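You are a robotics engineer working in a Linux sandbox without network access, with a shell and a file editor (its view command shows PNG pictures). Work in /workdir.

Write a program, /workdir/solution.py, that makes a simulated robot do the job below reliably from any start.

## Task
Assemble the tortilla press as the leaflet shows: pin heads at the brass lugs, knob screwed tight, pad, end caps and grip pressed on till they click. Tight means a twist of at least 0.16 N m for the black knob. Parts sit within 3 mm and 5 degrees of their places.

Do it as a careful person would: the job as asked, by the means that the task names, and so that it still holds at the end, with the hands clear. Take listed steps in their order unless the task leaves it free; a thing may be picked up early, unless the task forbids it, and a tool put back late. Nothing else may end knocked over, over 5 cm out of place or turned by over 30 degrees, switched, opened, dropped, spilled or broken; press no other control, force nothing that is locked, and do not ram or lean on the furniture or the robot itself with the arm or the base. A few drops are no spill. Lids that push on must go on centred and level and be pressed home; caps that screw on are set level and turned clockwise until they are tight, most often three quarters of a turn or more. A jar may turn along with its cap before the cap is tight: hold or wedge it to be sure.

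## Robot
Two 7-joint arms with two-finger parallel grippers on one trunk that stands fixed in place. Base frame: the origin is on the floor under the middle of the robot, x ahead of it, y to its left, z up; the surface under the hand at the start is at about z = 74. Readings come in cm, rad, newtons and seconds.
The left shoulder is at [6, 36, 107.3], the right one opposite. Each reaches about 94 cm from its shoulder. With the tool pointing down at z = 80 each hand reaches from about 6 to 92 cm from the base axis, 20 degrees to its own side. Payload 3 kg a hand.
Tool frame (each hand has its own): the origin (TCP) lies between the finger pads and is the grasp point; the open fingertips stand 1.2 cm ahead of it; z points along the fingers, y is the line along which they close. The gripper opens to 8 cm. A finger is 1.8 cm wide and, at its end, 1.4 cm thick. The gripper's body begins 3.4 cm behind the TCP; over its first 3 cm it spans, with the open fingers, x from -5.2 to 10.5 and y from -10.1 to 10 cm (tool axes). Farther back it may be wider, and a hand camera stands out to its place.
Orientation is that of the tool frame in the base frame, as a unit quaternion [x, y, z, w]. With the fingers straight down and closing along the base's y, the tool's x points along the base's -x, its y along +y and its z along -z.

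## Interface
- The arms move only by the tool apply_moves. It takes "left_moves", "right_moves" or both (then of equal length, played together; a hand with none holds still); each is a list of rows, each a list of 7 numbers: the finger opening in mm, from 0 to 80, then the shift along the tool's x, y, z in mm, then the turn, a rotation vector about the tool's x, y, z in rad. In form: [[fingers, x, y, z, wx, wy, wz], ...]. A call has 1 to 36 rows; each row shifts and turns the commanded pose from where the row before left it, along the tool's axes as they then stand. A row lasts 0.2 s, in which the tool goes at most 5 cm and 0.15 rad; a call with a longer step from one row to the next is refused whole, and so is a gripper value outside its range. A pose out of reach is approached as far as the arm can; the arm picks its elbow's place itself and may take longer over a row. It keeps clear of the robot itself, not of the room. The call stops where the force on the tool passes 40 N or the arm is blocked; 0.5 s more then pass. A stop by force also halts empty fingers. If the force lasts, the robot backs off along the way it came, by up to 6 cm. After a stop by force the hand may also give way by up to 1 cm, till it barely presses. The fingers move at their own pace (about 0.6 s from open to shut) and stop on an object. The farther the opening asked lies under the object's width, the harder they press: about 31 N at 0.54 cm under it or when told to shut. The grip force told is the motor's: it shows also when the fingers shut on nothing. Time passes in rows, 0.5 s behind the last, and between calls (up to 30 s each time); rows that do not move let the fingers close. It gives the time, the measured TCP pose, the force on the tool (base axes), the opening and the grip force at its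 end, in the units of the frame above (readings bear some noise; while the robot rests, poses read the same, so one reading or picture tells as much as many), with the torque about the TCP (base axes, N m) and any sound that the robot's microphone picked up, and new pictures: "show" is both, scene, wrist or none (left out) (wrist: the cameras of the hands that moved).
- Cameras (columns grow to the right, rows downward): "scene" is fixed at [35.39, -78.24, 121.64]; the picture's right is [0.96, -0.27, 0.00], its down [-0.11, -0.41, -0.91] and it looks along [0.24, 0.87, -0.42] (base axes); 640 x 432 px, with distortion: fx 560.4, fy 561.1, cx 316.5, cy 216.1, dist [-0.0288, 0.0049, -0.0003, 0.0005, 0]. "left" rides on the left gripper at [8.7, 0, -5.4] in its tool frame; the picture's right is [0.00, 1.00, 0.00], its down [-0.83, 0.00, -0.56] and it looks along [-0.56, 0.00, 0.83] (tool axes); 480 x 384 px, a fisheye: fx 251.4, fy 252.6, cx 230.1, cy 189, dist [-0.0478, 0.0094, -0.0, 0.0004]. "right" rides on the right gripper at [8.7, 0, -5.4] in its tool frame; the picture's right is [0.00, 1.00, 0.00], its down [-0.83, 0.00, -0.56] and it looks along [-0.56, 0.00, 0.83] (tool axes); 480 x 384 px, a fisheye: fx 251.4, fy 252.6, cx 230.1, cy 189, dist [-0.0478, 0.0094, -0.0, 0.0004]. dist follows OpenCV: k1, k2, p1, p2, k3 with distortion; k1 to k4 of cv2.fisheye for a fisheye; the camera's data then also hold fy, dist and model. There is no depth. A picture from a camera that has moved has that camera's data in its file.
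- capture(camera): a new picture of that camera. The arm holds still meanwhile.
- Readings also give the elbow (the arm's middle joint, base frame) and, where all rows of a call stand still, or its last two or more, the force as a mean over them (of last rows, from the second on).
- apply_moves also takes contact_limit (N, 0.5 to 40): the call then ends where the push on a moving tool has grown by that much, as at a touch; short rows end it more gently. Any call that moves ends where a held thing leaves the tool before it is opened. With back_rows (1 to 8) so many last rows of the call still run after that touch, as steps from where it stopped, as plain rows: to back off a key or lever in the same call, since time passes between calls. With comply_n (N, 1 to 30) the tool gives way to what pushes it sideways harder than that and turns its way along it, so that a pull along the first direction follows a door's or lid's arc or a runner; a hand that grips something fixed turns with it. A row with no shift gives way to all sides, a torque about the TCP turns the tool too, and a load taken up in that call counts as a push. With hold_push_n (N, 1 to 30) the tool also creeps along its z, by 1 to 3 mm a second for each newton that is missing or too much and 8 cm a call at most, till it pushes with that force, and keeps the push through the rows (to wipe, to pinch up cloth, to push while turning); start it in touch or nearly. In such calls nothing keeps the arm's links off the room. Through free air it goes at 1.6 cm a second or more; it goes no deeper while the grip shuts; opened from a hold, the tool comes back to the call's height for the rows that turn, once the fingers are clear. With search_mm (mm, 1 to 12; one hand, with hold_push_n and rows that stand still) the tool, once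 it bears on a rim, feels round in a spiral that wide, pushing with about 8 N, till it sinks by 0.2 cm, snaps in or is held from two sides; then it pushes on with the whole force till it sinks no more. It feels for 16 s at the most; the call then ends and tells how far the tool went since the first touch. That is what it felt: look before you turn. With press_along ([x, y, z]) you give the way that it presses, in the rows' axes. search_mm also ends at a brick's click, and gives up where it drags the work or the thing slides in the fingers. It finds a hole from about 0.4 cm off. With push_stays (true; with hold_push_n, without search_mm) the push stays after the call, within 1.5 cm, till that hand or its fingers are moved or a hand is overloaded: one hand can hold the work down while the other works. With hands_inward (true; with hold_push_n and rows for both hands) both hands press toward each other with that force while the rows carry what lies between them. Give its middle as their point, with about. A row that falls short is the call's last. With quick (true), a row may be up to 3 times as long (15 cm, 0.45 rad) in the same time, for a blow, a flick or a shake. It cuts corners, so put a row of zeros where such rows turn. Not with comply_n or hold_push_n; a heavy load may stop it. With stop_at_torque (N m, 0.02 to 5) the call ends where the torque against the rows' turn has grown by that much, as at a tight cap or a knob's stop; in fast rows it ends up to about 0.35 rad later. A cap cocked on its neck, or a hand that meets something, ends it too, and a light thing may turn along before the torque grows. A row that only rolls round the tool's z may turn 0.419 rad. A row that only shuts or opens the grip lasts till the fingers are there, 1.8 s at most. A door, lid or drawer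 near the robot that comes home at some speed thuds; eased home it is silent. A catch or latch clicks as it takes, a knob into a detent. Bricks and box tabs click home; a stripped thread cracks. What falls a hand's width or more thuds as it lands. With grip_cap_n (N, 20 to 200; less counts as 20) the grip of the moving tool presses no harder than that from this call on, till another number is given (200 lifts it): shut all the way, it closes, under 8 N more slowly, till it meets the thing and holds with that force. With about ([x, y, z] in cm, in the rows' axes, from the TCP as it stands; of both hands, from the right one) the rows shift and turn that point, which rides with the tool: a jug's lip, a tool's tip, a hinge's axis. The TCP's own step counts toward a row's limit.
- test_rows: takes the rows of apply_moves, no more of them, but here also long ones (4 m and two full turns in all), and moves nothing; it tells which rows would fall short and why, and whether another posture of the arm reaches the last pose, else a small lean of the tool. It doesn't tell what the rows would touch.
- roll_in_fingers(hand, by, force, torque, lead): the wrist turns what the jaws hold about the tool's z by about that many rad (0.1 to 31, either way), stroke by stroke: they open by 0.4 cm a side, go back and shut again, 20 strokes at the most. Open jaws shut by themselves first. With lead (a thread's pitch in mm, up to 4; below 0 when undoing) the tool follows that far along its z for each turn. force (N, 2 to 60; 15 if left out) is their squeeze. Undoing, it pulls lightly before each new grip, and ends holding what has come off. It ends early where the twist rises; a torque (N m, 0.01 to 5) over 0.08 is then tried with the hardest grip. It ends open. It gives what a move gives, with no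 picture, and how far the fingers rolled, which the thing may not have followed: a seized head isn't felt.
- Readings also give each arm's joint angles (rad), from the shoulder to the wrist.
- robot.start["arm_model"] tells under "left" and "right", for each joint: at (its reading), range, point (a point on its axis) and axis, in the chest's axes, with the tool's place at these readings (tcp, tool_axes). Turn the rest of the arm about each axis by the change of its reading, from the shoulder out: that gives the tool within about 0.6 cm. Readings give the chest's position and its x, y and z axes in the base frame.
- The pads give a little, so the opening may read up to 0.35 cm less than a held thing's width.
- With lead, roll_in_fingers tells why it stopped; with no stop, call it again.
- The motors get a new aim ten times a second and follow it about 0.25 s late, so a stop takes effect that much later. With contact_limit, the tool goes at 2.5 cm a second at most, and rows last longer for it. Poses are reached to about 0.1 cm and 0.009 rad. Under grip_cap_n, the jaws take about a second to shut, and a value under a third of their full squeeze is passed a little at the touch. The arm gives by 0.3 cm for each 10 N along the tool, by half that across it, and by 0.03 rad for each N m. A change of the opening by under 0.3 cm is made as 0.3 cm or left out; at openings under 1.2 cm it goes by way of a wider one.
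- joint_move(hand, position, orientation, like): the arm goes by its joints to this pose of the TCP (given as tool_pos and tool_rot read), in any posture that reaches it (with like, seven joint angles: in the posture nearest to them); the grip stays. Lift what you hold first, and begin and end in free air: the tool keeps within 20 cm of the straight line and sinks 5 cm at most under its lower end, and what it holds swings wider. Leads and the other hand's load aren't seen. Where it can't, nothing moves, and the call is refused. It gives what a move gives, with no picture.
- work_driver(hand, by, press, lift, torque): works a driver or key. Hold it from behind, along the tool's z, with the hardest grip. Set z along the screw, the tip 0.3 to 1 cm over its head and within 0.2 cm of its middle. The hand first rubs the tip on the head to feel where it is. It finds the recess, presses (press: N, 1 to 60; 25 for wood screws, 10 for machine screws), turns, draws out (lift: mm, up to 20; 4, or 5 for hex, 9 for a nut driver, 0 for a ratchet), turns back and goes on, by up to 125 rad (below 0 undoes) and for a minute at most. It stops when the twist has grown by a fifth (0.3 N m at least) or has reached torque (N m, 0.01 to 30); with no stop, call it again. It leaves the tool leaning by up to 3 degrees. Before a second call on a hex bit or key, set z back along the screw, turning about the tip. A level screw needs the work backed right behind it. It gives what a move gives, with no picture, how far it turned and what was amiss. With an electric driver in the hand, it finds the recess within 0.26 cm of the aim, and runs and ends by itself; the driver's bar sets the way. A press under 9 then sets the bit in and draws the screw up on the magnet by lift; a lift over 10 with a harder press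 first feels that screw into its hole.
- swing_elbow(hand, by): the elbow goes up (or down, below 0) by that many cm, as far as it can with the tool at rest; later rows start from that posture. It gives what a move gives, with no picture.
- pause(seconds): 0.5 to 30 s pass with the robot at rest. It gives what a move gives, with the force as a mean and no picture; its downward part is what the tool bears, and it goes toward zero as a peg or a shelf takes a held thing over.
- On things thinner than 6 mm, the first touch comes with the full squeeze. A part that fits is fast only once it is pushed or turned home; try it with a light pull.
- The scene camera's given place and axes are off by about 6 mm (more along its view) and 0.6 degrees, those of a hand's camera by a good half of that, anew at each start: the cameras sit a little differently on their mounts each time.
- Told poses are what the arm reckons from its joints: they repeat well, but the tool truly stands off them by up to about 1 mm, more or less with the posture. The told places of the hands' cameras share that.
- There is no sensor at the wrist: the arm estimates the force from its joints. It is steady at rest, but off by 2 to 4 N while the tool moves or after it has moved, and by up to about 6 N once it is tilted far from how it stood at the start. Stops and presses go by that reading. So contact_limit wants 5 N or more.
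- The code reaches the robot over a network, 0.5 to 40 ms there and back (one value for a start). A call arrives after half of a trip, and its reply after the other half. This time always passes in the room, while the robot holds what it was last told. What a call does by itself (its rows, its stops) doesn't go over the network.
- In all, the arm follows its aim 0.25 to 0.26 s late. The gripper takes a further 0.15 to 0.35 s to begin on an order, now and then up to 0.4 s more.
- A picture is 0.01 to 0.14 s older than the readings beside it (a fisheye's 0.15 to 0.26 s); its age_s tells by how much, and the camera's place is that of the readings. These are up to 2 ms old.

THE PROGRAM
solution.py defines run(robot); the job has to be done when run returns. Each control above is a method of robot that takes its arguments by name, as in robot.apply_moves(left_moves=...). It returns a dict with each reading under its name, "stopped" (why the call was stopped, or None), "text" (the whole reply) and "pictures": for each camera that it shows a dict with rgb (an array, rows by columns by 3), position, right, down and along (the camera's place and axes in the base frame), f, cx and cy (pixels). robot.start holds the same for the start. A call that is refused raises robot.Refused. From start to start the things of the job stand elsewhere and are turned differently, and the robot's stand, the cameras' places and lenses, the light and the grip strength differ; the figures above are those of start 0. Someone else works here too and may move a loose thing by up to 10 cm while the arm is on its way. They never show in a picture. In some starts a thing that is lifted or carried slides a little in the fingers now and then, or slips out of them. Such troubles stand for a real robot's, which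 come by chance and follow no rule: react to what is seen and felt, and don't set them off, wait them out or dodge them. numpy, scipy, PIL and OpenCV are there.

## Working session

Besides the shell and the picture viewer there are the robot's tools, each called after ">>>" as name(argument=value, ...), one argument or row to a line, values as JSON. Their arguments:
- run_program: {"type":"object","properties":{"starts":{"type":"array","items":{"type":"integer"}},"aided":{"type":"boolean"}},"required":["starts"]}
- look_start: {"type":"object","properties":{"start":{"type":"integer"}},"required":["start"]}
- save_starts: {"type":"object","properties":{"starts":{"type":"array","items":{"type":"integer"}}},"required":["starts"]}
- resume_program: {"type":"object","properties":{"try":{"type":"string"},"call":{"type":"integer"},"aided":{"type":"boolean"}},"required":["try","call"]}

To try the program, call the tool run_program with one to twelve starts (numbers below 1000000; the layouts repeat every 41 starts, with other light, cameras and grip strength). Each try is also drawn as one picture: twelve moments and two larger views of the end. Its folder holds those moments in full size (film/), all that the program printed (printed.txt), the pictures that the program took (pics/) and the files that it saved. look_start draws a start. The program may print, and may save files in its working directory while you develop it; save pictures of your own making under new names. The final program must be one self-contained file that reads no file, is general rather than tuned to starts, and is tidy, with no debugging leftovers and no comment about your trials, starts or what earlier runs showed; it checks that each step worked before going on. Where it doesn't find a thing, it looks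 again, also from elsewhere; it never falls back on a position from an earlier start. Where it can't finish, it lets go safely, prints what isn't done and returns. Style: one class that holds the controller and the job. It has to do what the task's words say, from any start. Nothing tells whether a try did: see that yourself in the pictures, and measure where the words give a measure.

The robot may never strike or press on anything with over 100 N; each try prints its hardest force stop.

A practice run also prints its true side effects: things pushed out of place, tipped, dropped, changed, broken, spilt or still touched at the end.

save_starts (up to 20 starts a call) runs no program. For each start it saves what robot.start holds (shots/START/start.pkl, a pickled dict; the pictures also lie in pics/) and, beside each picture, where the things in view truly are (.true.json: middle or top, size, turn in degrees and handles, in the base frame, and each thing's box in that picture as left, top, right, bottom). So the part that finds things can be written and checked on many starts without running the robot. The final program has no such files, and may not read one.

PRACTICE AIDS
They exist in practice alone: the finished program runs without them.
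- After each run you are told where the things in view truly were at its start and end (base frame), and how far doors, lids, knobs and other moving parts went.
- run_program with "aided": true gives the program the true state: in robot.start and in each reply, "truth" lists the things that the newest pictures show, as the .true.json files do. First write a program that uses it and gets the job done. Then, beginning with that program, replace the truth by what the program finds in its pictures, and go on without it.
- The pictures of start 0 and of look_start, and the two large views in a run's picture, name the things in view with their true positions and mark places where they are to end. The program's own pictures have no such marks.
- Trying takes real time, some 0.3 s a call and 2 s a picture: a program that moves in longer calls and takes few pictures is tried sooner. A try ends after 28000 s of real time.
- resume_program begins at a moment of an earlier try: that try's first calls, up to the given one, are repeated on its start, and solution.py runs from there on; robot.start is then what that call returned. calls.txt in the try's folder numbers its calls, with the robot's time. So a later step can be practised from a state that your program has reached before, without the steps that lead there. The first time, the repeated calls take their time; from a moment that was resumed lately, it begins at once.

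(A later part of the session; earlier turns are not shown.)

```bash
cd /workdir; cat src/a_geometry.py src/c_planning.py
```

```text
"""Assembles the tortilla press in the leaflet's order, guided by the two hand cameras.

Lengths are in cm and angles in degrees; a pose is a 4 x 4 matrix. Parts are found by fitting
their edges to the pictures. A step that goes wrong raises RuntimeError and is taken up again.
"""
from itertools import product
from types import SimpleNamespace

import cv2
import numpy as np
from numpy.linalg import inv, norm
from scipy.spatial.transform import Rotation

X, Y, Z = range(3)


# ---------------------------------------------------------------- poses and solids

def unit(v):
    return v / (norm(v, axis=-1, keepdims=True) + 1e-12)


def shift(x=0.0, y=0.0, z=0.0):
    pose = np.eye(4)
    pose[:3, 3] = x, y, z
    return pose


def twist(vector):
    """The pose made of a shift and a rotation vector in rad."""
    pose = shift(*vector[:3])
    pose[:3, :3] = Rotation.from_rotvec(vector[3:]).as_matrix()
    return pose


def untwist(pose):
    return np.r_[pose[:3, 3], Rotation.from_matrix(pose[:3, :3]).as_rotvec()]


def turn(axis, degrees):
    return twist(np.eye(6)[3 + axis] * np.radians(degrees))


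def carry(pose, points):
    """Points of a frame in its parent's; a stack of poses gives a stack of point sets."""
    return np.asarray(points) @ pose[..., :3, :3].swapaxes(-1, -2) + (pose[:3, 3] if pose.ndim == 2 else pose[..., None, :3, 3])


def heading(pose):
    return np.degrees(np.arctan2(-pose[..., 0, 1], pose[..., 1, 1]))


def level(pose):
    return shift(*pose[:3, 3]) @ turn(Z, heading(pose))


def apart(a, b):
    return norm(a[:2, 3] - b[:2, 3])


def circle(radius, n, centre=(0, 0), phase=0.0):
    angles = (np.arange(n) + phase) * 2 * np.pi / n
    return np.array(centre) + radius * np.column_stack([np.cos(angles), np.sin(angles)])


def loft(axis, *sections):
    """A convex solid through (height, outline) sections that are stacked along an axis."""
    return np.array([np.insert(np.array(outline, float), axis, h, axis=1) for h, outline in sections])


def rectangle(x0, x1, y0, y1):
    return [(x0, y0), (x1, y0), (x1, y1), (x0, y1)]


def prism(axis, outline, low, high):
    return loft(axis, (low, outline), (high, outline))


def box(x0, x1, y0, y1, z0, z1):
    return prism(Z, rectangle(x0, x1, y0, y1), z0, z1)


def lathe(axis, profile, n=24, centre=(0, 0)):
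    return loft(axis, *[(h, circle(radius, n, centre)) for h, radius in profile])


def ring(axis, height, facing, radius, centre=(0, 0), n=16):
    """A round mark on a face, such as the rim of a hole."""
    return loft(axis, (height + 0.03 * facing, circle(radius, n, centre)))[0], np.eye(3)[axis] * facing


def make_shape(solids, rings=(), step=0.25):
    """Points along all edges, with the faces that meet there, and the solids' bounding planes. Very long edges
    count less, or they would drown out a part's ends."""
    edges, planes = [], []
    for index, solid in enumerate(solids):
        following = np.roll(solid, -1, axis=1)
        middles = (solid[:-1] + following[1:]) / 2
        sides = unit(np.cross(following[1:] - solid[:-1], solid[1:] - following[:-1]))
        sides *= np.sign(((middles - solid.mean((0, 1))) * sides).sum(-1))[..., None]
        end = unit(np.cross(solid[0, 1] - solid[0, 0], solid[0, 2] - solid[0, 1]))
        end *= np.sign(end @ (solid[-1, 0] - solid[0, 0]))
        faces = np.concatenate([0 * sides[:1] - end, sides, 0 * sides[:1] + end])
        edges += [(solid, following, faces[:-1], faces[1:], index),
                  (solid[:-1], solid[1:], sides, np.roll(sides, 1, axis=1), index)]
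        normals = np.vstack([-end, end, sides.reshape(-1, 3)])
        planes.append((normals, (normals * np.vstack([solid[0, 0], solid[-1, 0], middles.reshape(-1, 3)])).sum(1)))
    edges += [(rim, np.roll(rim, -1, axis=0), 0 * rim + facing, 0 * rim + facing, -1) for rim, facing in rings]
    start, stop, front, back = (np.vstack([edge[k].reshape(-1, 3) for edge in edges]) for k in range(4))
    owner = np.concatenate([np.full(edge[0].size // 3, edge[4]) for edge in edges])
    length = norm(stop - start, axis=1)
    count = np.maximum(1, np.round(length / step)).astype(int)
    of = np.repeat(np.arange(len(start)), count)
    along = np.concatenate([(np.arange(n) + 0.5) / n for n in count])
    centre = (start.min(0) + start.max(0)) / 2
    return SimpleNamespace(
        points=start[of] + (stop - start)[of] * along[:, None], tangent=unit(stop - start)[of],
        length=(length / count)[of], stress=np.where(length > 15, 0.25, 1)[of], front=front[of], back=back[of], owner=owner[of],
        crease=(((front * back).sum(1) < 0.8) | (owner < 0))[of], planes=planes, solids=solids, rings=rings, corners=start,
        centre=centre, radius=norm(start - centre, axis=1).max())


def hidden(shape, points, eye, owner=None, grow=0.02):
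    """Which of the points the shape hides from the eye; all in the shape's own frame."""
    result = np.zeros(len(points), bool)
    if (norm(np.cross(unit(points - eye), shape.centre - eye), axis=1) < shape.radius + grow).any():
        for index, (normals, offsets) in enumerate(shape.planes):
            rate = (eye - points) @ normals.T + 1e-9
            crossing = (offsets + grow - points @ normals.T) / rate
            enters, leaves = np.where(rate < 0, crossing, 0).max(1, initial=0), np.where(rate > 0, crossing, 1).min(1, initial=1)
            result |= (enters < leaves) & (owner != index)
    return result


def finger_shape(opening):
    """Both fingers in the tool frame."""
    def section(side, inner, outer):
        return rectangle(-0.9, 0.9, side * (opening / 2 + inner), side * (opening / 2 + outer))
    pieces = (-0.6, (0, 1.45), 0.9, (0, 1.45)), (-2.2, (1.7, 3), -0.6, (0.7, 1.7)), (-3.4, (1.7, 3.1), -2.2, (1.7, 3))
    return make_shape([loft(Z, (low, section(side, *below)), (high, section(side, *above)))
                       for side in (-1, 1) for low, below, high, above in pieces], step=0.6)


# The edges of the open fingers that stand out best in the hand's own camera.
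FINGER_EDGES = make_shape([], [(np.array(ends) * [1, side, 1], unit(np.array([1, 0, -1]))) for side in (-1, 1) for ends in (
    [(0.9, 4.12, 0.89), (0.9, 5.31, 0.89)], [(0.9, 4.91, -0.45), (0.9, 4.91, 0.75)], [(0.9, 5.42, -0.4), (0.9, 5.42, 0.75)],
    [(-0.86, 4.12, -0.59), (-0.86, 4.72, -0.59)], [(-0.66, 4.82, -0.59), (0.7, 4.82, -0.59)])])


# ---------------------------------------------------------------- the kit

TABLE, BOARD = 74.0, 75.4                # heights of the table top and of the board's top
BOARD_HALF = np.array([18.0, 41.0])
SLAB = make_shape([box(-18, 18, -41, 41, TABLE - BOARD, 0)], step=1.0)
LUG, LUG_SIDE = 10.4, 2.12               # a lug's distance from the base's middle, and its outer face
SHORT, TALL = shift(-LUG, 0, 3.85), shift(LUG, 0, 6.6)
STUD = (-2.0, -5.2)
UPRIGHT = np.eye(4)
DOWN = turn(Y, 180)                      # the tool pointing down, its camera toward -x

# How a part's colour stands out from wood, as weights of log(G), log(R/G) and log(G/B).
RED, BLACK, WHITE = (0, 2.5, 0), (-1.5, 0, -0.5), (1, -1, -3)
STEEL, BROWN = (0, -2, -4), (-2, 3, 0)


def lugs_shape():
    solids, rings = [box(LUG - 0.75, LUG + 0.75, -0.86, 0.86, 2.15, 5.77)], []
    for x, _, z in (SHORT[:3, 3], TALL[:3, 3]):
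        solids.append(box(np.sign(x) * 8, x + np.sign(x) * 1.18, -LUG_SIDE, LUG_SIDE, 1.2, 2.15))
        arch = [(x - 1.18, 2.15), (x + 1.18, 2.15), *circle(1.18, 24, (x, z + 0.03))[:13]]
        for side in (-1, 1):
            solids.append(prism(Y, arch, side * 0.86, side * LUG_SIDE))
            rings += [ring(Y, side * LUG_SIDE, side, 0.43, (x, z)), ring(Y, side * 0.86, -side, 0.43, (x, z))]
    return make_shape(solids, rings)


LUGS, DISC = lugs_shape(), make_shape([lathe(Z, [(1.2, 8.49), (2.15, 8.49)], 72)], [ring(Z, 2.38, 1, 8.23, n=72)])


def lid_shape():
    solids = [lathe(Z, [(0, 8.46), (0.76, 8.46)], 72), lathe(Z, [(0.76, 7.42), (1, 7.42)], 72),
              box(-7, 7, -0.8, 0.8, 1, 2.75), box(1 - LUG, -7, -0.8, 0.8, 1, 2.18),
              prism(Y, circle(1.1, 24, (-LUG, 1.45)), -0.8, 0.8), lathe(Z, [(1, 0.3), (2.15, 0.3)], 16, STUD)]
    solids += [box(x - 0.22, x + 0.22, -0.8, 0.8, 2.75, 3.0) for x in (-2.33, 1.35)]
    return make_shape(solids, [ring(Y, side * 0.8, side, 0.43, (-LUG, 1.45)) for side in (-1, 1)])


def kind(shape, colour, outline, posts, rests, grasp=(0, 0, 0), width=0.0, yaws=(0, 180), even=False):
    """A kind of part. outline: its length and width from above; posts: (x, y, radius, top) of upright
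    cylinders that hold it; rests: (height, roll, pitch) of the ways it may lie, the wanted one first;
    grasp: where the TCP takes it, width: the opening then, and yaws: the hand's turns on it, the best
    first; even: whether it is the same for all those turns."""
    return SimpleNamespace(
        shape=shape, colour=np.array(colour, np.float32), outline=outline, posts=np.array(posts, float), width=width,
        rests=[shift(z=height) @ turn(X, roll) @ turn(Y, pitch) for height, roll, pitch in rests], even=even,
        grasps=np.array([shift(*grasp) @ turn(Z, yaw) @ DOWN for yaw in yaws]))


KINDS = {
    "base": kind(make_shape(LUGS.solids + DISC.solids, LUGS.rings + DISC.rings), STEEL, (16, 16),
                 [(0, 0, 8.5, 2.4)] + [(x, y, 1.7, z + 1.2) for x, _, z in (SHORT[:3, 3], TALL[:3, 3]) for y in (-1, 1)],
                 [(0, 0, 0)]),
    "lid": kind(lid_shape(), RED, (16, 16), [(0, 0, 8.5, 1)] + [(x, 0, 1.3, 3) for x in np.linspace(-LUG, 6, 6)],
                [(0, 0, 0)], (-0.6, 0, 2.3), 1.6),
    "pin": kind(make_shape([lathe(X, [(-1.12, 0.78), (-0.98, 0.89), (0, 0.89)]), lathe(X, [(0, 0.35), (5.33, 0.35), (5.77, 0.18)])]),
                STEEL, (7.4, 1.2), [(-0.5, 0, 1.1, 0.9), (2, 0, 0.8, 0.4), (4.8, 0, 1, 0.4)],
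                [(1.6, 0, 0), (0.9, 0, 5.6)], (-0.95, 0, 0.62), 1.7),
    "cap": kind(make_shape([prism(X, circle(0.89, 6), -0.88, 0.88)], [ring(X, 0.88, 1, 0.4)], 0.15),
                BLACK, (2.1, 2.1), [(0, 0, 1.3, 0.8)], [(0.8, 0, 0), (0.9, 0, 90), (0.9, 0, -90)],
                (-0.15, 0, 0.68), 1.72, (180,)),
    "pad": kind(make_shape([box(-1.5, 1.5, -1.15, 1.15, 1.25, 1.8), box(-1.5, 1.5, -1.15, -0.85, 0, 1.25),
                            box(-1.5, 1.5, 0.85, 1.15, 0, 1.25)], step=0.2),
                WHITE, (3, 3), [(0, 0, 1.9, 1.8)], [(0, 0, 0), (1.15, 90, 0), (1.8, 180, 0), (1.5, 0, 90)],
                (0, 0, 1.7), 2.25, even=True),
    "knob": kind(make_shape([lathe(Z, [(0.8, 1.55), (2.58, 1.55), (2.8, 1.4)]), lathe(Z, [(0, 1.0), (0.8, 1.0)])],
                            [ring(Z, 0, -1, 0.35)]),
                 BLACK, (3.4, 3.4), [(0, 0, 1.7, 2.8)], [(0, 0, 0), (1.57, 90, 0), (2.8, 180, 0)],
                 (0, 0, 2.0), 3.17, range(0, 360, 45), even=True),
    "lever": kind(make_shape([box(-7.4, 11.4, -0.8, 0.8, -0.8, 0.8), lathe(X, [(-11.4, 0.3), (-11, 0.55), (-7.4, 0.55)])],
                             [ring(Y, side * 0.8, side, 0.43, (LUG, 0)) for side in (-1, 1)]),
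                  STEEL, (23, 1.8), [(x, 0, 1.1, 0.8) for x in np.linspace(-10.6, 10.6, 13)], [(0.8, 0, 0)],
                  (3.0, 0, 0.55), 1.58),
    "grip": kind(make_shape([prism(X, circle(1.407, 8, phase=0.5), -4.25, 4.25)], [ring(X, 4.25, 1, 0.6)]),
                 BROWN, (8.8, 2.8), [(x, 0, 1.5, 1.3) for x in (-3.2, -1.1, 1.1, 3.2)], [(1.3, 0, 0), (4.25, 0, 90), (4.25, 0, -90)],
                 (0.5, 0, 0.3), 2.57),
}
CRADLE = np.array([(1.0, 0, 1.2, 0.2), (4.3, 0, 1.2, 0.2)])     # the posts on which a pin waits


def step(name, host, seat, way, entry, joint):
    """A step of the leaflet: the part goes along way, in its own axes, to the seat on its host. It first meets
    the host entry cm before that; joint is that place. seat and joint are in the base's frame."""
    return SimpleNamespace(name=name, kind=KINDS[name], host=host, seat=seat, way=np.array(way), entry=entry, joint=joint)


def hinge(lug):
    return [step("pin", "base", lug @ shift(y=-LUG_SIDE) @ turn(Z, 90), AHEAD, 5.8, lug),
            step("cap", "base", lug @ shift(0, 3.51, -0.07) @ turn(Z, -90), AHEAD, 1.05, lug)]


AHEAD, BELOW = (1, 0, 0), (0, 0, -1)
LID, LEVER = shift(z=2.4), shift(z=6.6)
STEPS = [step("lid", "base", LID, BELOW, 2.3, SHORT),
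         *hinge(SHORT),
         step("pad", "lid", LID @ shift(-0.5, 0, 1.48), BELOW, 1.55, LID @ shift(-0.5, 0, 2.7)),
         step("knob", "lid", LID @ shift(*STUD, 1.45), BELOW, 0.6, LID @ shift(*STUD, 2)),
         step("lever", "base", LEVER, BELOW, 2.0, TALL),
         *hinge(TALL),
         step("grip", "lever", LEVER @ shift(-11.65), AHEAD, 4.0, LEVER @ shift(-11.4))]
PLAY = {"lid": (4, 0, 2.7), "lever": (-6, 0, 0.4)}      # the parts that can swing a little, and where to pinch them
BEHIND_HEAD = -9.9                       # how far before its seat a cap is when it has passed the pin's head
BACKSTOP = shift(LUG + 2.25, 0, 6.0)     # where a second hand stands behind the tall lugs


# ---------------------------------------------------------------- reach and room

SIDE = {"left": 1, "right": -1}
OTHER = {"left": "right", "right": "left"}
SHOULDER = {hand: np.array([6.0, 36.0 * side, 107.3]) for hand, side in SIDE.items()}
PARK = {hand: shift(38, 36 * side, 103) @ DOWN for hand, side in SIDE.items()}
FLIPS = np.array([DOWN, turn(Z, 180) @ DOWN])
GAPE = 1.5                               # how much wider than a part the fingers come down on it
TOO_HARD = 10.0                          # the effort of a pose that can't be had


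def arm_line(hand, tools):
    """From the shoulder to the wrist."""
    return tools[..., :3, 3] - 21 * tools[..., :3, 2] - SHOULDER[hand]


def bearing(hand, tools):
    line = arm_line(hand, tools)
    return np.degrees(np.arctan2(line[..., 1], line[..., 0]))


def wrist_roll(hand, tools):
    """The last joint's turn from the middle of its range."""
    return (heading(tools) - bearing(hand, tools) + 45 * SIDE[hand] + 180) % 360 - 180


def posture(hand, tool):
    """Joint angles to aim at: the elbow up, and never farther out than the shoulder."""
    across = -SIDE[hand] * np.radians(bearing(hand, tool))
    swing = max(across, 0) * np.clip((norm(arm_line(hand, tool)) - 40) / 15, 0, 1)
    return [swing, 0, across - swing, 2, 0, 0.6, np.radians(SIDE[hand] * wrist_roll(hand, tool) - 45)]


def berth(hand, tools, others):
    """How far the other hand stays from this arm, seen from above; below 0 where they cross."""
    own, other = tools[..., :2, 3] - SHOULDER[hand][:2], others[..., :2, 3] - SHOULDER[hand][:2]
    way = unit(own)
    aside = SIDE[hand] * (way[..., 1] * other[..., 0] - way[..., 0] * other[..., 1])
    beyond = ((other - own) * way).sum(-1)
    return np.where(beyond > 0, np.hypot(aside, beyond), aside)


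def hand_balls(opening):
    """(x, y, z, radius) of balls that stand for the gripper, its camera, its fingers and the wrist."""
    return np.array([(0, y, -5.9, 2.5) for y in np.linspace(-7.6, 7.6, 5)] + [(-3, 0, -6.6, 2.4), (8.4, 0, -6.3, 2.4)]
                    + [(0, side * (opening / 2 + out), z, 1.1) for side in (-1, 1) for out, z in ((0.7, 0.1), (2.2, -2.2))]
                    + [(0, 0, -14, 5.5), (-8.8, 0, -21, 7)])


def price(*strains):
    """Turns strains, 0 at ease and 1 at a limit, into an effort."""
    strain = np.max(np.broadcast_arrays(0, *strains), axis=0)
    return np.where(strain > 1, TOO_HARD + 2 * strain, strain ** 2)


def effort(hand, tools, board, others=None):
    """How near tool poses come to the arm's limits, to the other arm and to the leaflet, which leans away
    behind the board."""
    others = PARK[OTHER[hand]] if others is None else others
    reach = norm(arm_line(hand, tools), axis=-1)
    between = np.minimum(berth(hand, tools, others), berth(OTHER[hand], others, tools))
    balls = carry(inv(board) @ tools, hand_balls(0)[:7, :3])
    overhang = (balls[..., X] - 0.45 * balls[..., Z]).max(-1) - BOARD_HALF[X]
    roll = np.abs(wrist_roll(hand, tools))
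    outward = np.degrees(np.arcsin((tools[..., :2, 2] * unit(arm_line(hand, tools)[..., :2])).sum(-1)))
    return price((reach - 72) / 7, (38 - reach) / 8, (outward + 24 - reach) / 18, (roll - 120) / 32, roll / 600,
                 (19 - between) / 5, (overhang + 2) / 2.5)


def within_reach(hand, tool):
    """A pose like this upright one that the arm takes with ease."""
    line = tool[:2, 3] - SHOULDER[hand][:2]
    tool = shift(*line * (np.clip(norm(line), 34, 75) / norm(line) - 1)) @ tool
    roll = wrist_roll(hand, tool)
    return tool @ turn(Z, roll - np.clip(roll, -145, 145))


def posts_at(posts, pose):
    """Posts in the parent frame of a pose; the pose may be tipped over."""
    tops = carry(pose, posts[:, [0, 1, 3]])[:, Z] + posts[:, 2] * norm(pose[Z, :2])
    return np.column_stack([carry(pose, posts[:, [0, 1, 3]] * [1, 1, 0.5])[:, :2], posts[:, 2], tops])


def crowding(tools, opening, posts):
    """The effort of keeping the hand clear of posts."""
    balls = hand_balls(opening)
    centres, gaps = carry(tools, balls[:, :3]), np.inf
    for x, y, radius, top in posts:
        aside, above = np.hypot(centres[..., X] - x, centres[..., Y] - y) - radius, centres[..., Z] - top
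        gaps = np.minimum(gaps, np.hypot(aside.clip(0), above.clip(0)) + np.maximum(aside, above).clip(None, 0))
    return price((1.2 - (gaps - balls[:, 3]).min(-1)) / 1.1)


def elbow_room(own, poses, posts):
    """The least gap, seen from above, between a part's posts at these poses and other posts."""
    centres, gaps = carry(poses, own[:, :3] * [1, 1, 0]), np.inf
    for x, y, radius, _ in posts:
        gaps = np.minimum(gaps, np.hypot(centres[..., X] - x, centres[..., Y] - y) - radius)
    return (gaps - own[:, 2]).min(-1)


def inset(board, points):
    """How far points lie inside the board's edge."""
    return (BOARD_HALF - np.abs(carry(inv(board), points)[..., :2])).min(-1)


def handles(part):
    """The ways to take a part just to move it. A small one is pinched by its middle, across or along its top."""
    if part.kind.shape.radius > 3 and part.pose[Z, Z] > 0.9:
        return [part.kind]
    top, found = part.pose[:3, Z if abs(part.pose[Z, Z]) < 0.7 else Y], []
    for yaw in np.degrees(np.arctan2(top[Y], top[X])) + np.array([0, 90]):
        frame = inv(part.pose) @ shift(*carry(part.pose, part.kind.shape.centre)) @ turn(Z, yaw)
        corners = carry(inv(frame), part.kind.shape.corners)
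        hub = frame @ shift(0.25, 0, max(corners[:, Z].min() + 1.5, corners[:, Z].max() - 1.7))
        found.append(SimpleNamespace(grasps=hub @ FLIPS, width=np.ptp(corners[:, Y])))
    return found


def taking(kind, poses, board, posts, frames=UPRIGHT):
    """The efforts [..., hand, grasp] of picking a part up at these poses. The posts are given in frames."""
    tools = poses[..., None, :, :] @ kind.grasps
    cramped = crowding(inv(frames)[..., None, :, :] @ tools, kind.width + GAPE, posts)
    return np.stack([effort(hand, tools, board) + cramped for hand in SIDE], -2)


def seating(step, presses, board):
    """The efforts [..., hand, grasp] of doing a step on the press at these poses."""
    backs = BEHIND_HEAD if step.name == "cap" else 0, step.entry + 1.5
    ends = [presses[..., None, :, :] @ (step.seat @ shift(*-step.way * back) @ step.kind.grasps) for back in backs]
    efforts = []
    for hand in SIDE:
        efforts.append(np.maximum(*(effort(hand, tools, board) for tools in ends)))
        if step.name == "grip":
            stops = presses[..., None, :, :] @ (BACKSTOP @ FLIPS)
            efforts[-1] += effort(OTHER[hand], stops, board, ends[0][..., :1, :, :]).min(-1, keepdims=True)
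    return np.stack(efforts, -2) + (0 if step.kind.even else 0.3 * np.arange(len(step.kind.grasps)))


def pairing(kind, take, seat):
    """The efforts [..., hand, grasp] of taking a part and seating it with that same hold."""
    return take + (seat.min(-1, keepdims=True) if kind.even else seat)


def job_effort(presses, board, loose, done):
    """The effort of the steps that aren't done, with the base at these poses; a part may be put down on the way
    and taken anew."""
    own = np.vstack([KINDS["base"].posts] + [posts_at(step.kind.posts, step.seat) for step in STEPS if step.way[Z]])
    total, waiting = 0.0, list(loose)
    for step in STEPS[done:]:
        seat = seating(step, presses, board)
        part = next((part for part in waiting if part.name == step.name), None)
        if part is None:
            total += seat.min((-1, -2))
            continue
        waiting = [other for other in waiting if other is not part]
        take = taking(step.kind, level(part.pose), board, own, presses)
        handover = 4.0 if step.name == "lid" else 1.2
        total += np.minimum(pairing(step.kind, take, seat).min((-1, -2)), take.min((-1, -2)) + seat.min((-1, -2)) + handover)
    return total


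def plan_drag(press, board, loose, posts, done):
    """The best way to move the base, if any is worth it: a hand lifts a free pair of lugs a little, swings the base
    about the far foot, pulls or pushes it along and swings it again. Gives the hand, its grasp and the poses.
    These end early in a long pull, as the lugs creep in the fingers."""
    angles, lengths, own = np.arange(7) * 15, np.arange(9) * 2.0, KINDS["base"].posts
    pulls = np.array([[shift(sign * length) for length in lengths] for sign in (1, -1)])
    least, plan = job_effort(press, board, loose, done), None
    for lug in [SHORT] * (done == 0) + [TALL] * (done <= 6):
        foot = shift(-lug[X, 3])
        swings = np.array([[foot @ turn(Z, sign * angle) @ inv(foot) for angle in angles] for sign in (1, -1)])
        poses = press @ swings[:, :, None, None, None, None] @ pulls[:, :, None, None] @ swings
        _, first, _, pull, _, second = np.indices(poses.shape[:-2])
        footing, room = inset(board, (poses @ foot)[..., :3, 3]), elbow_room(own, poses, posts)
        barred = (room < min(2.0, room.flat[0] - 0.1)) | (footing < np.where(first + second, 1.0, min(1.0, footing.flat[0])))
        standing = ~barred & (inset(board, carry(poses, [(-LUG, 0, 0), (LUG, 0, 0)])).min(-1) > 1.5)
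        totals = np.full(barred.shape, np.inf)
        totals[standing] = job_effort(poses[standing], board, loose, done) + (2.5 + 0.08 * (first + pull + second))[standing]
        for hand, grasp in product(SIDE, shift(lug[X, 3], 0, lug[Z, 3] - 1.85) @ FLIPS):
            efforts = effort(hand, poses @ grasp, board) + TOO_HARD * barred
            worst = np.maximum(np.maximum(np.maximum.accumulate(efforts[:, :, :1, :1, :1, :1], 1),
                                          np.maximum.accumulate(efforts[..., :1, :1], 3)), np.maximum.accumulate(efforts, 5))
            costs = np.where(worst < TOO_HARD, totals + worst, np.inf)
            if costs.min() < least:
                a, i, b, j, c, k = np.unravel_index(costs.argmin(), costs.shape)
                path = [*poses[a, :i, 0, 0, 0, 0], *poses[a, i, b, :j, 0, 0], *poses[a, i, b, j, c, :k + 1]]
                least, plan = costs.min(), (hand, grasp, path if j < 4 else path[:i + 4])
    return plan
```

```bash
cd /workdir; cat src/b_seeing.py
```

```text
# ---------------------------------------------------------------- seeing

# How far a part may be from its guessed pose: cm along, then degrees about, three axes.
LYING, STANDING = (1, 1, 0.002, 0.01, 0.01, 8), (0.4, 0.4, 0.002, 0.01, 0.01, 0.6)
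SWINGING, HELD = (0.2, 0.2, 0.05, 0.3, 0.3, 1.5), (0.03, 0.05, 0.3, 1, 3, 0.5)
# The share of its edges by which a part counts as found: a small one, one on its seat, a big one.
SEEN, SHOWING, GLIMPSED = 0.36, 0.3, 0.25


def make_view(picture, camera, screens, hand):
    """A hand camera's picture, ready for measuring. screens are the (shape, pose) pairs that stand in its way."""
    rgb = picture["rgb"].astype(np.float32)
    red, green, blue = cv2.split(np.log(cv2.GaussianBlur(rgb, (0, 0), 0.8) + 6))
    return SimpleNamespace(
        camera=camera, focal=np.array([picture["f"], picture["fy"]]), bend=[*picture["dist"][::-1], 1],
        centre=np.array([picture["cx"], picture["cy"]]), tints=cv2.merge([green, red - green, green - blue]),
        tones=cv2.GaussianBlur(np.sqrt(rgb + 8) * 16, (0, 0), 0.6), screens=list(screens), hand=hand, flows={})


def project(view, pose, points):
    """The pixels of points that are given in the frame pose."""
    points = carry(inv(view.camera) @ pose, points)
    radius = np.hypot(points[..., :1], points[..., 1:2]) + 1e-9
    angle = np.arctan2(radius, points[..., 2:])
    return points[..., :2] * angle * np.polyval(view.bend, angle ** 2) / radius * view.focal + view.centre


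def in_frame(view, pixels):
    """Which pixels lie in the lens's circle and clear of the gripper's body."""
    offset = pixels - view.centre
    return ((norm(offset, axis=-1) < 232) & (offset[..., 1] < 168 - offset[..., 0] ** 2 / 1000)
            & (pixels.min(-1) > 5) & (pixels[..., 0] < view.tones.shape[1] - 6))


def sample(image, pixels, how=cv2.INTER_LINEAR):
    return cv2.remap(image, pixels.astype(np.float32), None, how)


def cover(view, bodies, margin):
    """A mask of the pixels that the placed shapes take up."""
    mask = np.zeros(view.tones.shape[:2], np.uint8)
    for shape, pose in bodies:
        pixels = project(view, pose, shape.points).clip(-2000, 2000).astype(np.int32)
        for solid in range(len(shape.planes)):
            cv2.fillConvexPoly(mask, cv2.convexHull(pixels[shape.owner == solid]), 1)
    return cv2.dilate(mask, np.ones((2 * margin + 1,) * 2, np.uint8))


def outline(view, shape, pose, others=()):
    """The edge points of a placed shape that a view shows, with their pixels, normals and weights."""
    eye = carry(inv(pose), view.camera[:3, 3])
    ray = unit(eye - shape.points)
    front, back = (ray * shape.front).sum(1), (ray * shape.back).sum(1)
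    rim = front * back < 0
    index = np.flatnonzero(rim | (shape.crease & (np.minimum(front, back) > 0.15)))
    index = index[in_frame(view, project(view, pose, shape.points[index]))]
    index = index[~hidden(shape, shape.points[index], eye, shape.owner[index])]
    for other, other_pose in [*view.screens, *others]:
        relative = inv(other_pose) @ pose
        index = index[~hidden(other, carry(relative, shape.points[index]), carry(relative, eye), grow=0.06)]
    points = shape.points[index]
    pixels = project(view, pose, points)
    stroke = project(view, pose, points + shape.tangent[index] * shape.length[index, None]) - pixels
    return SimpleNamespace(points=points, pixels=pixels, normals=unit(stroke[:, ::-1] * [-1, 1]),
                           weights=norm(stroke, axis=1) * shape.stress[index] * np.where(rim[index], 1, 0.5))


def agreement(view, pixels, normals, blur):
    """From -1 to 1: how clearly the picture has an edge with these normals at these pixels."""
    if blur not in view.flows:
        smooth = cv2.GaussianBlur(view.tones, (0, 0), blur)
        across, down = cv2.Sobel(smooth, -1, 1, 0), cv2.Sobel(smooth, -1, 0, 1)
        xx, yy, xy = (across * across).sum(2), (down * down).sum(2), (across * down).sum(2)
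        view.flows[blur] = cv2.merge([xx - yy, 2 * xy]) / (xx + yy + 6 * np.median(xx + yy))[..., None]
    doubled = np.column_stack([normals[:, 0] ** 2 - normals[:, 1] ** 2, 2 * normals.prod(1)])
    return (sample(view.flows[blur], pixels) * doubled).sum(-1)


def snap(view, edge, reach):
    """How far along its normal each edge point finds the picture's edge, and how clear that is."""
    steps = np.arange(-reach - 1, reach + 1.1, 0.5)
    line = edge.pixels[:, None] + steps[:, None] * edge.normals[:, None]
    beside = edge.normals[:, None, ::-1] * [-1, 1]
    profile = sum(sample(view.tones, line + k * beside, cv2.INTER_CUBIC) for k in (-1, 0, 1))
    slope = norm(profile[:, 2:] - profile[:, :-2], axis=2)
    before, here, after, steps = slope[:, :-2], slope[:, 1:-1], slope[:, 2:], steps[2:-2]
    merit = ((here >= before) & (here > after)) * np.sqrt(here) * np.exp(-(steps / reach) ** 2)
    best = np.arange(len(merit)), merit.argmax(1)
    offset = steps[best[1]] + (before - after)[best] / np.minimum((before - 2 * here + after)[best], -1e-3) / 4
    found = edge.pixels + offset[:, None] * edge.normals
    return offset, agreement(view, found[None], edge.normals, 0.7)[0].clip(0) * (merit[best] > 0)


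def adjust(views, shape, place, spread, others=(), reaches=(6, 4, 3, 2, 2)):
    """Finds the values that lay a shape's edges on the pictures. place(values, k) is the shape's pose
    in view k; spread tells how far each value may plausibly lie from 0."""
    values, prior = np.zeros(len(spread)), np.diag(1 / np.square(spread))
    for reach in reaches:
        slopes, misses, weights = [np.zeros((0, len(spread)))], [[]], [[]]
        for k, view in enumerate(views):
            edge = outline(view, shape, place(values, k), others)
            if len(edge.points):
                offset, clarity = snap(view, edge, reach)
                moved = [project(view, place(values + step, k), edge.points) for step in np.eye(len(values)) * 1e-4]
                slopes.append(((np.array(moved) - edge.pixels) * edge.normals).sum(2).T / 1e-4)
                misses.append(offset)
                weights.append(clarity * edge.weights / 12)
        slopes, misses, weights = np.vstack(slopes), np.concatenate(misses), np.concatenate(weights)
        change = np.zeros(len(values))
        for _ in range(5):
            trusted = slopes.T * weights / (1 + ((misses - slopes @ change) * 4 / reach) ** 2)
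            change = np.linalg.solve(trusted @ slopes + prior, trusted @ misses - prior @ values)
        values += change
    return values


def judge(views, shape, pose, others=()):
    """A fit: the pose, the share of its edges that the pictures show, and the evidence for it."""
    found = length = 0.0
    for view in views:
        edge = outline(view, shape, pose, others)
        if len(edge.points):
            offset, clarity = snap(view, edge, 2)
            found += edge.weights @ (clarity * np.exp(-offset ** 2 / 3))
            length += edge.weights.sum()
    return SimpleNamespace(pose=pose, share=found / (length + 15), evidence=found - 0.3 * length)


def refine(views, shape, pose, spread, pivot=None, others=()):
    """The fit near a pose. spread refers to the frame pivot, or else to the room's axes at the shape's middle."""
    pivot = shift(*carry(pose, shape.centre)) if pivot is None else pivot
    inner = inv(pivot) @ pose
    values = adjust(views, shape, lambda values, k: pivot @ twist(values) @ inner,
                    np.r_[spread[:3], np.radians(spread[3:])], others)
    return judge(views, shape, pivot @ twist(values) @ inner, others)


def refit(views, shape, pose, rivals, spread, pivot=None, others=(), margin=1.2):
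    """The fit near a pose, unless one near a rival pose is better by a margin."""
    same, *moved = (refine(views, shape, start, spread, pivot, others) for start in (pose, *rivals))
    best = max(moved, key=lambda fit: fit.share)
    return best if best.share > max(margin * same.share, GLIMPSED) else same


def search(views, shape, poses, moves, others=()):
    """Each pose shifted by that of the moves which suits the pictures best; the most promising first."""
    results = []
    for pose in poses:
        total, length = np.zeros(len(moves)), 15.0
        for view in views:
            edge = outline(view, shape, pose, others)
            if len(edge.points):
                slopes = np.array([project(view, shift(*step) @ pose, edge.points) - edge.pixels for step in np.eye(3) / 2])
                blur = np.clip(round(0.2 * np.median(norm(slopes, axis=2).max(0)), 0), 1, 2)
                total += agreement(view, edge.pixels + np.tensordot(moves * 2, slopes, 1), edge.normals, blur) @ edge.weights
                length += edge.weights.sum()
        results.append((total.max() / length, shift(*moves[total.argmax()]) @ pose))
    return [pose for _, pose in sorted(results, key=lambda result: -result[0])]


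def lattice(reach, step, axes=np.eye(3)[:2]):
    """Shifts on a grid that some axes span."""
    ticks = np.arange(-round(reach / step), round(reach / step) + 1) * step
    return np.array(list(product(ticks, repeat=len(axes)))) @ axes


def fit_mount(picture, tool, hand):
    """How a camera truly sits in its tool's frame, judged by where it shows the open fingers."""
    told = np.eye(4)
    told[:3] = np.column_stack([picture[key] for key in ("right", "down", "along", "position")])
    views = [make_view(picture, inv(tool) @ told, [], hand)]
    rough = search(views, FINGER_EDGES, [UPRIGHT], lattice(1.3, 0.1, np.diag([1, 0.7, 1.1])))[0]
    fit = refine(views, FINGER_EDGES, rough, (0.3, 0.3, 0.3, 0.25, 0.25, 0.25), views[0].camera)
    return SimpleNamespace(pose=inv(fit.pose) @ views[0].camera, share=fit.share)


def spots(views, kind, frame, half, step, bodies=()):
    """The likeliest places for a kind of part in the plane of a frame, by its colour and size from above."""
    grid = np.stack(np.meshgrid(*(np.arange(-h, h, step) for h in half), [0], indexing="ij"), -1)[:, :, 0]
    total, weight = np.zeros((2, *grid.shape[:2]))
    for view in views:
        pixels = project(view, frame, grid)
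        clear = in_frame(view, pixels) & (sample(cover(view, [*view.screens, *bodies], 2), pixels, cv2.INTER_NEAREST) == 0)
        if clear.any():
            tint = sample(view.tints, pixels) @ kind.colour
            nearness = clear * (30 / norm(carry(frame, grid) - view.camera[:3, 3], axis=-1)) ** 6
            total += nearness * (tint - np.median(tint[clear]))
            weight += nearness
    known, top = (weight > 0).astype(np.float32), (total / (weight + 1e-9)).astype(np.float32)
    length, width = kind.outline
    band = np.clip(width / 2, 0.8, 2.5)
    ticks = step * np.arange(-(count := int((np.hypot(length, width) / 2 + band) / step)), count + 1)
    offsets = np.stack(np.meshgrid(ticks, ticks, [0], indexing="ij"), -1)[:, :, 0]
    best = np.full(top.shape, -9.0)
    for yaw in np.linspace(0, 180, 1 + int(min(2 * (length - width) / band, 45)), endpoint=False):
        u, v, _ = carry(turn(Z, -yaw), offsets).transpose(2, 0, 1)
        past_end, past_side = np.abs(u) - length / 2, np.abs(v) - width / 2
        outside = np.hypot(u, v) - width / 2 if length == width else np.maximum(past_end, past_side)
        sector = np.where(past_end > past_side, u > 0, 2 + (v > 0))
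        zones = [(outside <= 0) & (outside > -2 * band)] + [(outside > 0) & (outside < band) & (sector == k) for k in range(4)]
        amounts, shares = (np.array([cv2.filter2D(image, -1, zone / zone.sum(), borderType=cv2.BORDER_CONSTANT) for zone in zones])
                           for image in (top, known))
        means = amounts / np.maximum(shares, 0.3)
        best = np.maximum(best, (means[0] - (means[1:].max(0) + means[1:].mean(0)) / 2) * shares[0].clip(0, 0.6) / 0.6)
    size = 2 * int(min(max(width, 0.4 * length), 10) / step / 2 + 2) + 1
    peaks = [tuple(peak) for peak in np.argwhere(best == cv2.dilate(best, np.ones((size, size))))]
    return sorted(((best[peak], carry(frame, grid[peak])) for peak in peaks), key=lambda spot: -spot[0])


def settle(views, kind, point, ground, others=()):
    """The best fit of a part that lies about at a point, among all its ways to lie and turn."""
    shape, starts = kind.shape, []
    eye = min((view.camera[:3, 3] for view in views), key=lambda eye: norm(eye - point))
    for rest, yaw in product(kind.rests, np.linspace(0, 360, int(max(18, 8 * min(shape.radius, 15))), endpoint=False)):
        lying = shift(z=ground) @ turn(Z, yaw) @ rest
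        centre = carry(lying, shape.centre)
        starts.append(shift(*(eye + (point - eye) * (centre - eye)[Z] / (point - eye)[Z] - centre)) @ lying)
    reach = 1.1 + 0.12 * min(shape.radius, 15)
    likely = search(views, shape, starts, lattice(reach, reach / 7), others)
    fits = [refine(views, shape, pose, LYING, others=others) for pose in likely[:12 if shape.radius < 5 else 4]]
    if kind.outline[0] > 2 * kind.outline[1]:
        best = max(fits, key=lambda fit: fit.evidence).pose
        middle = shift(*carry(best, shape.centre))
        ways = search(views, shape, [best, middle @ turn(Z, 180) @ inv(middle) @ best],
                      lattice(0.45 * shape.radius, 0.1, level(best)[:3, [X]].T), others)
        fits += [refine(views, shape, pose, LYING, others=others) for pose in ways]
    return max(fits, key=lambda fit: fit.evidence)
```

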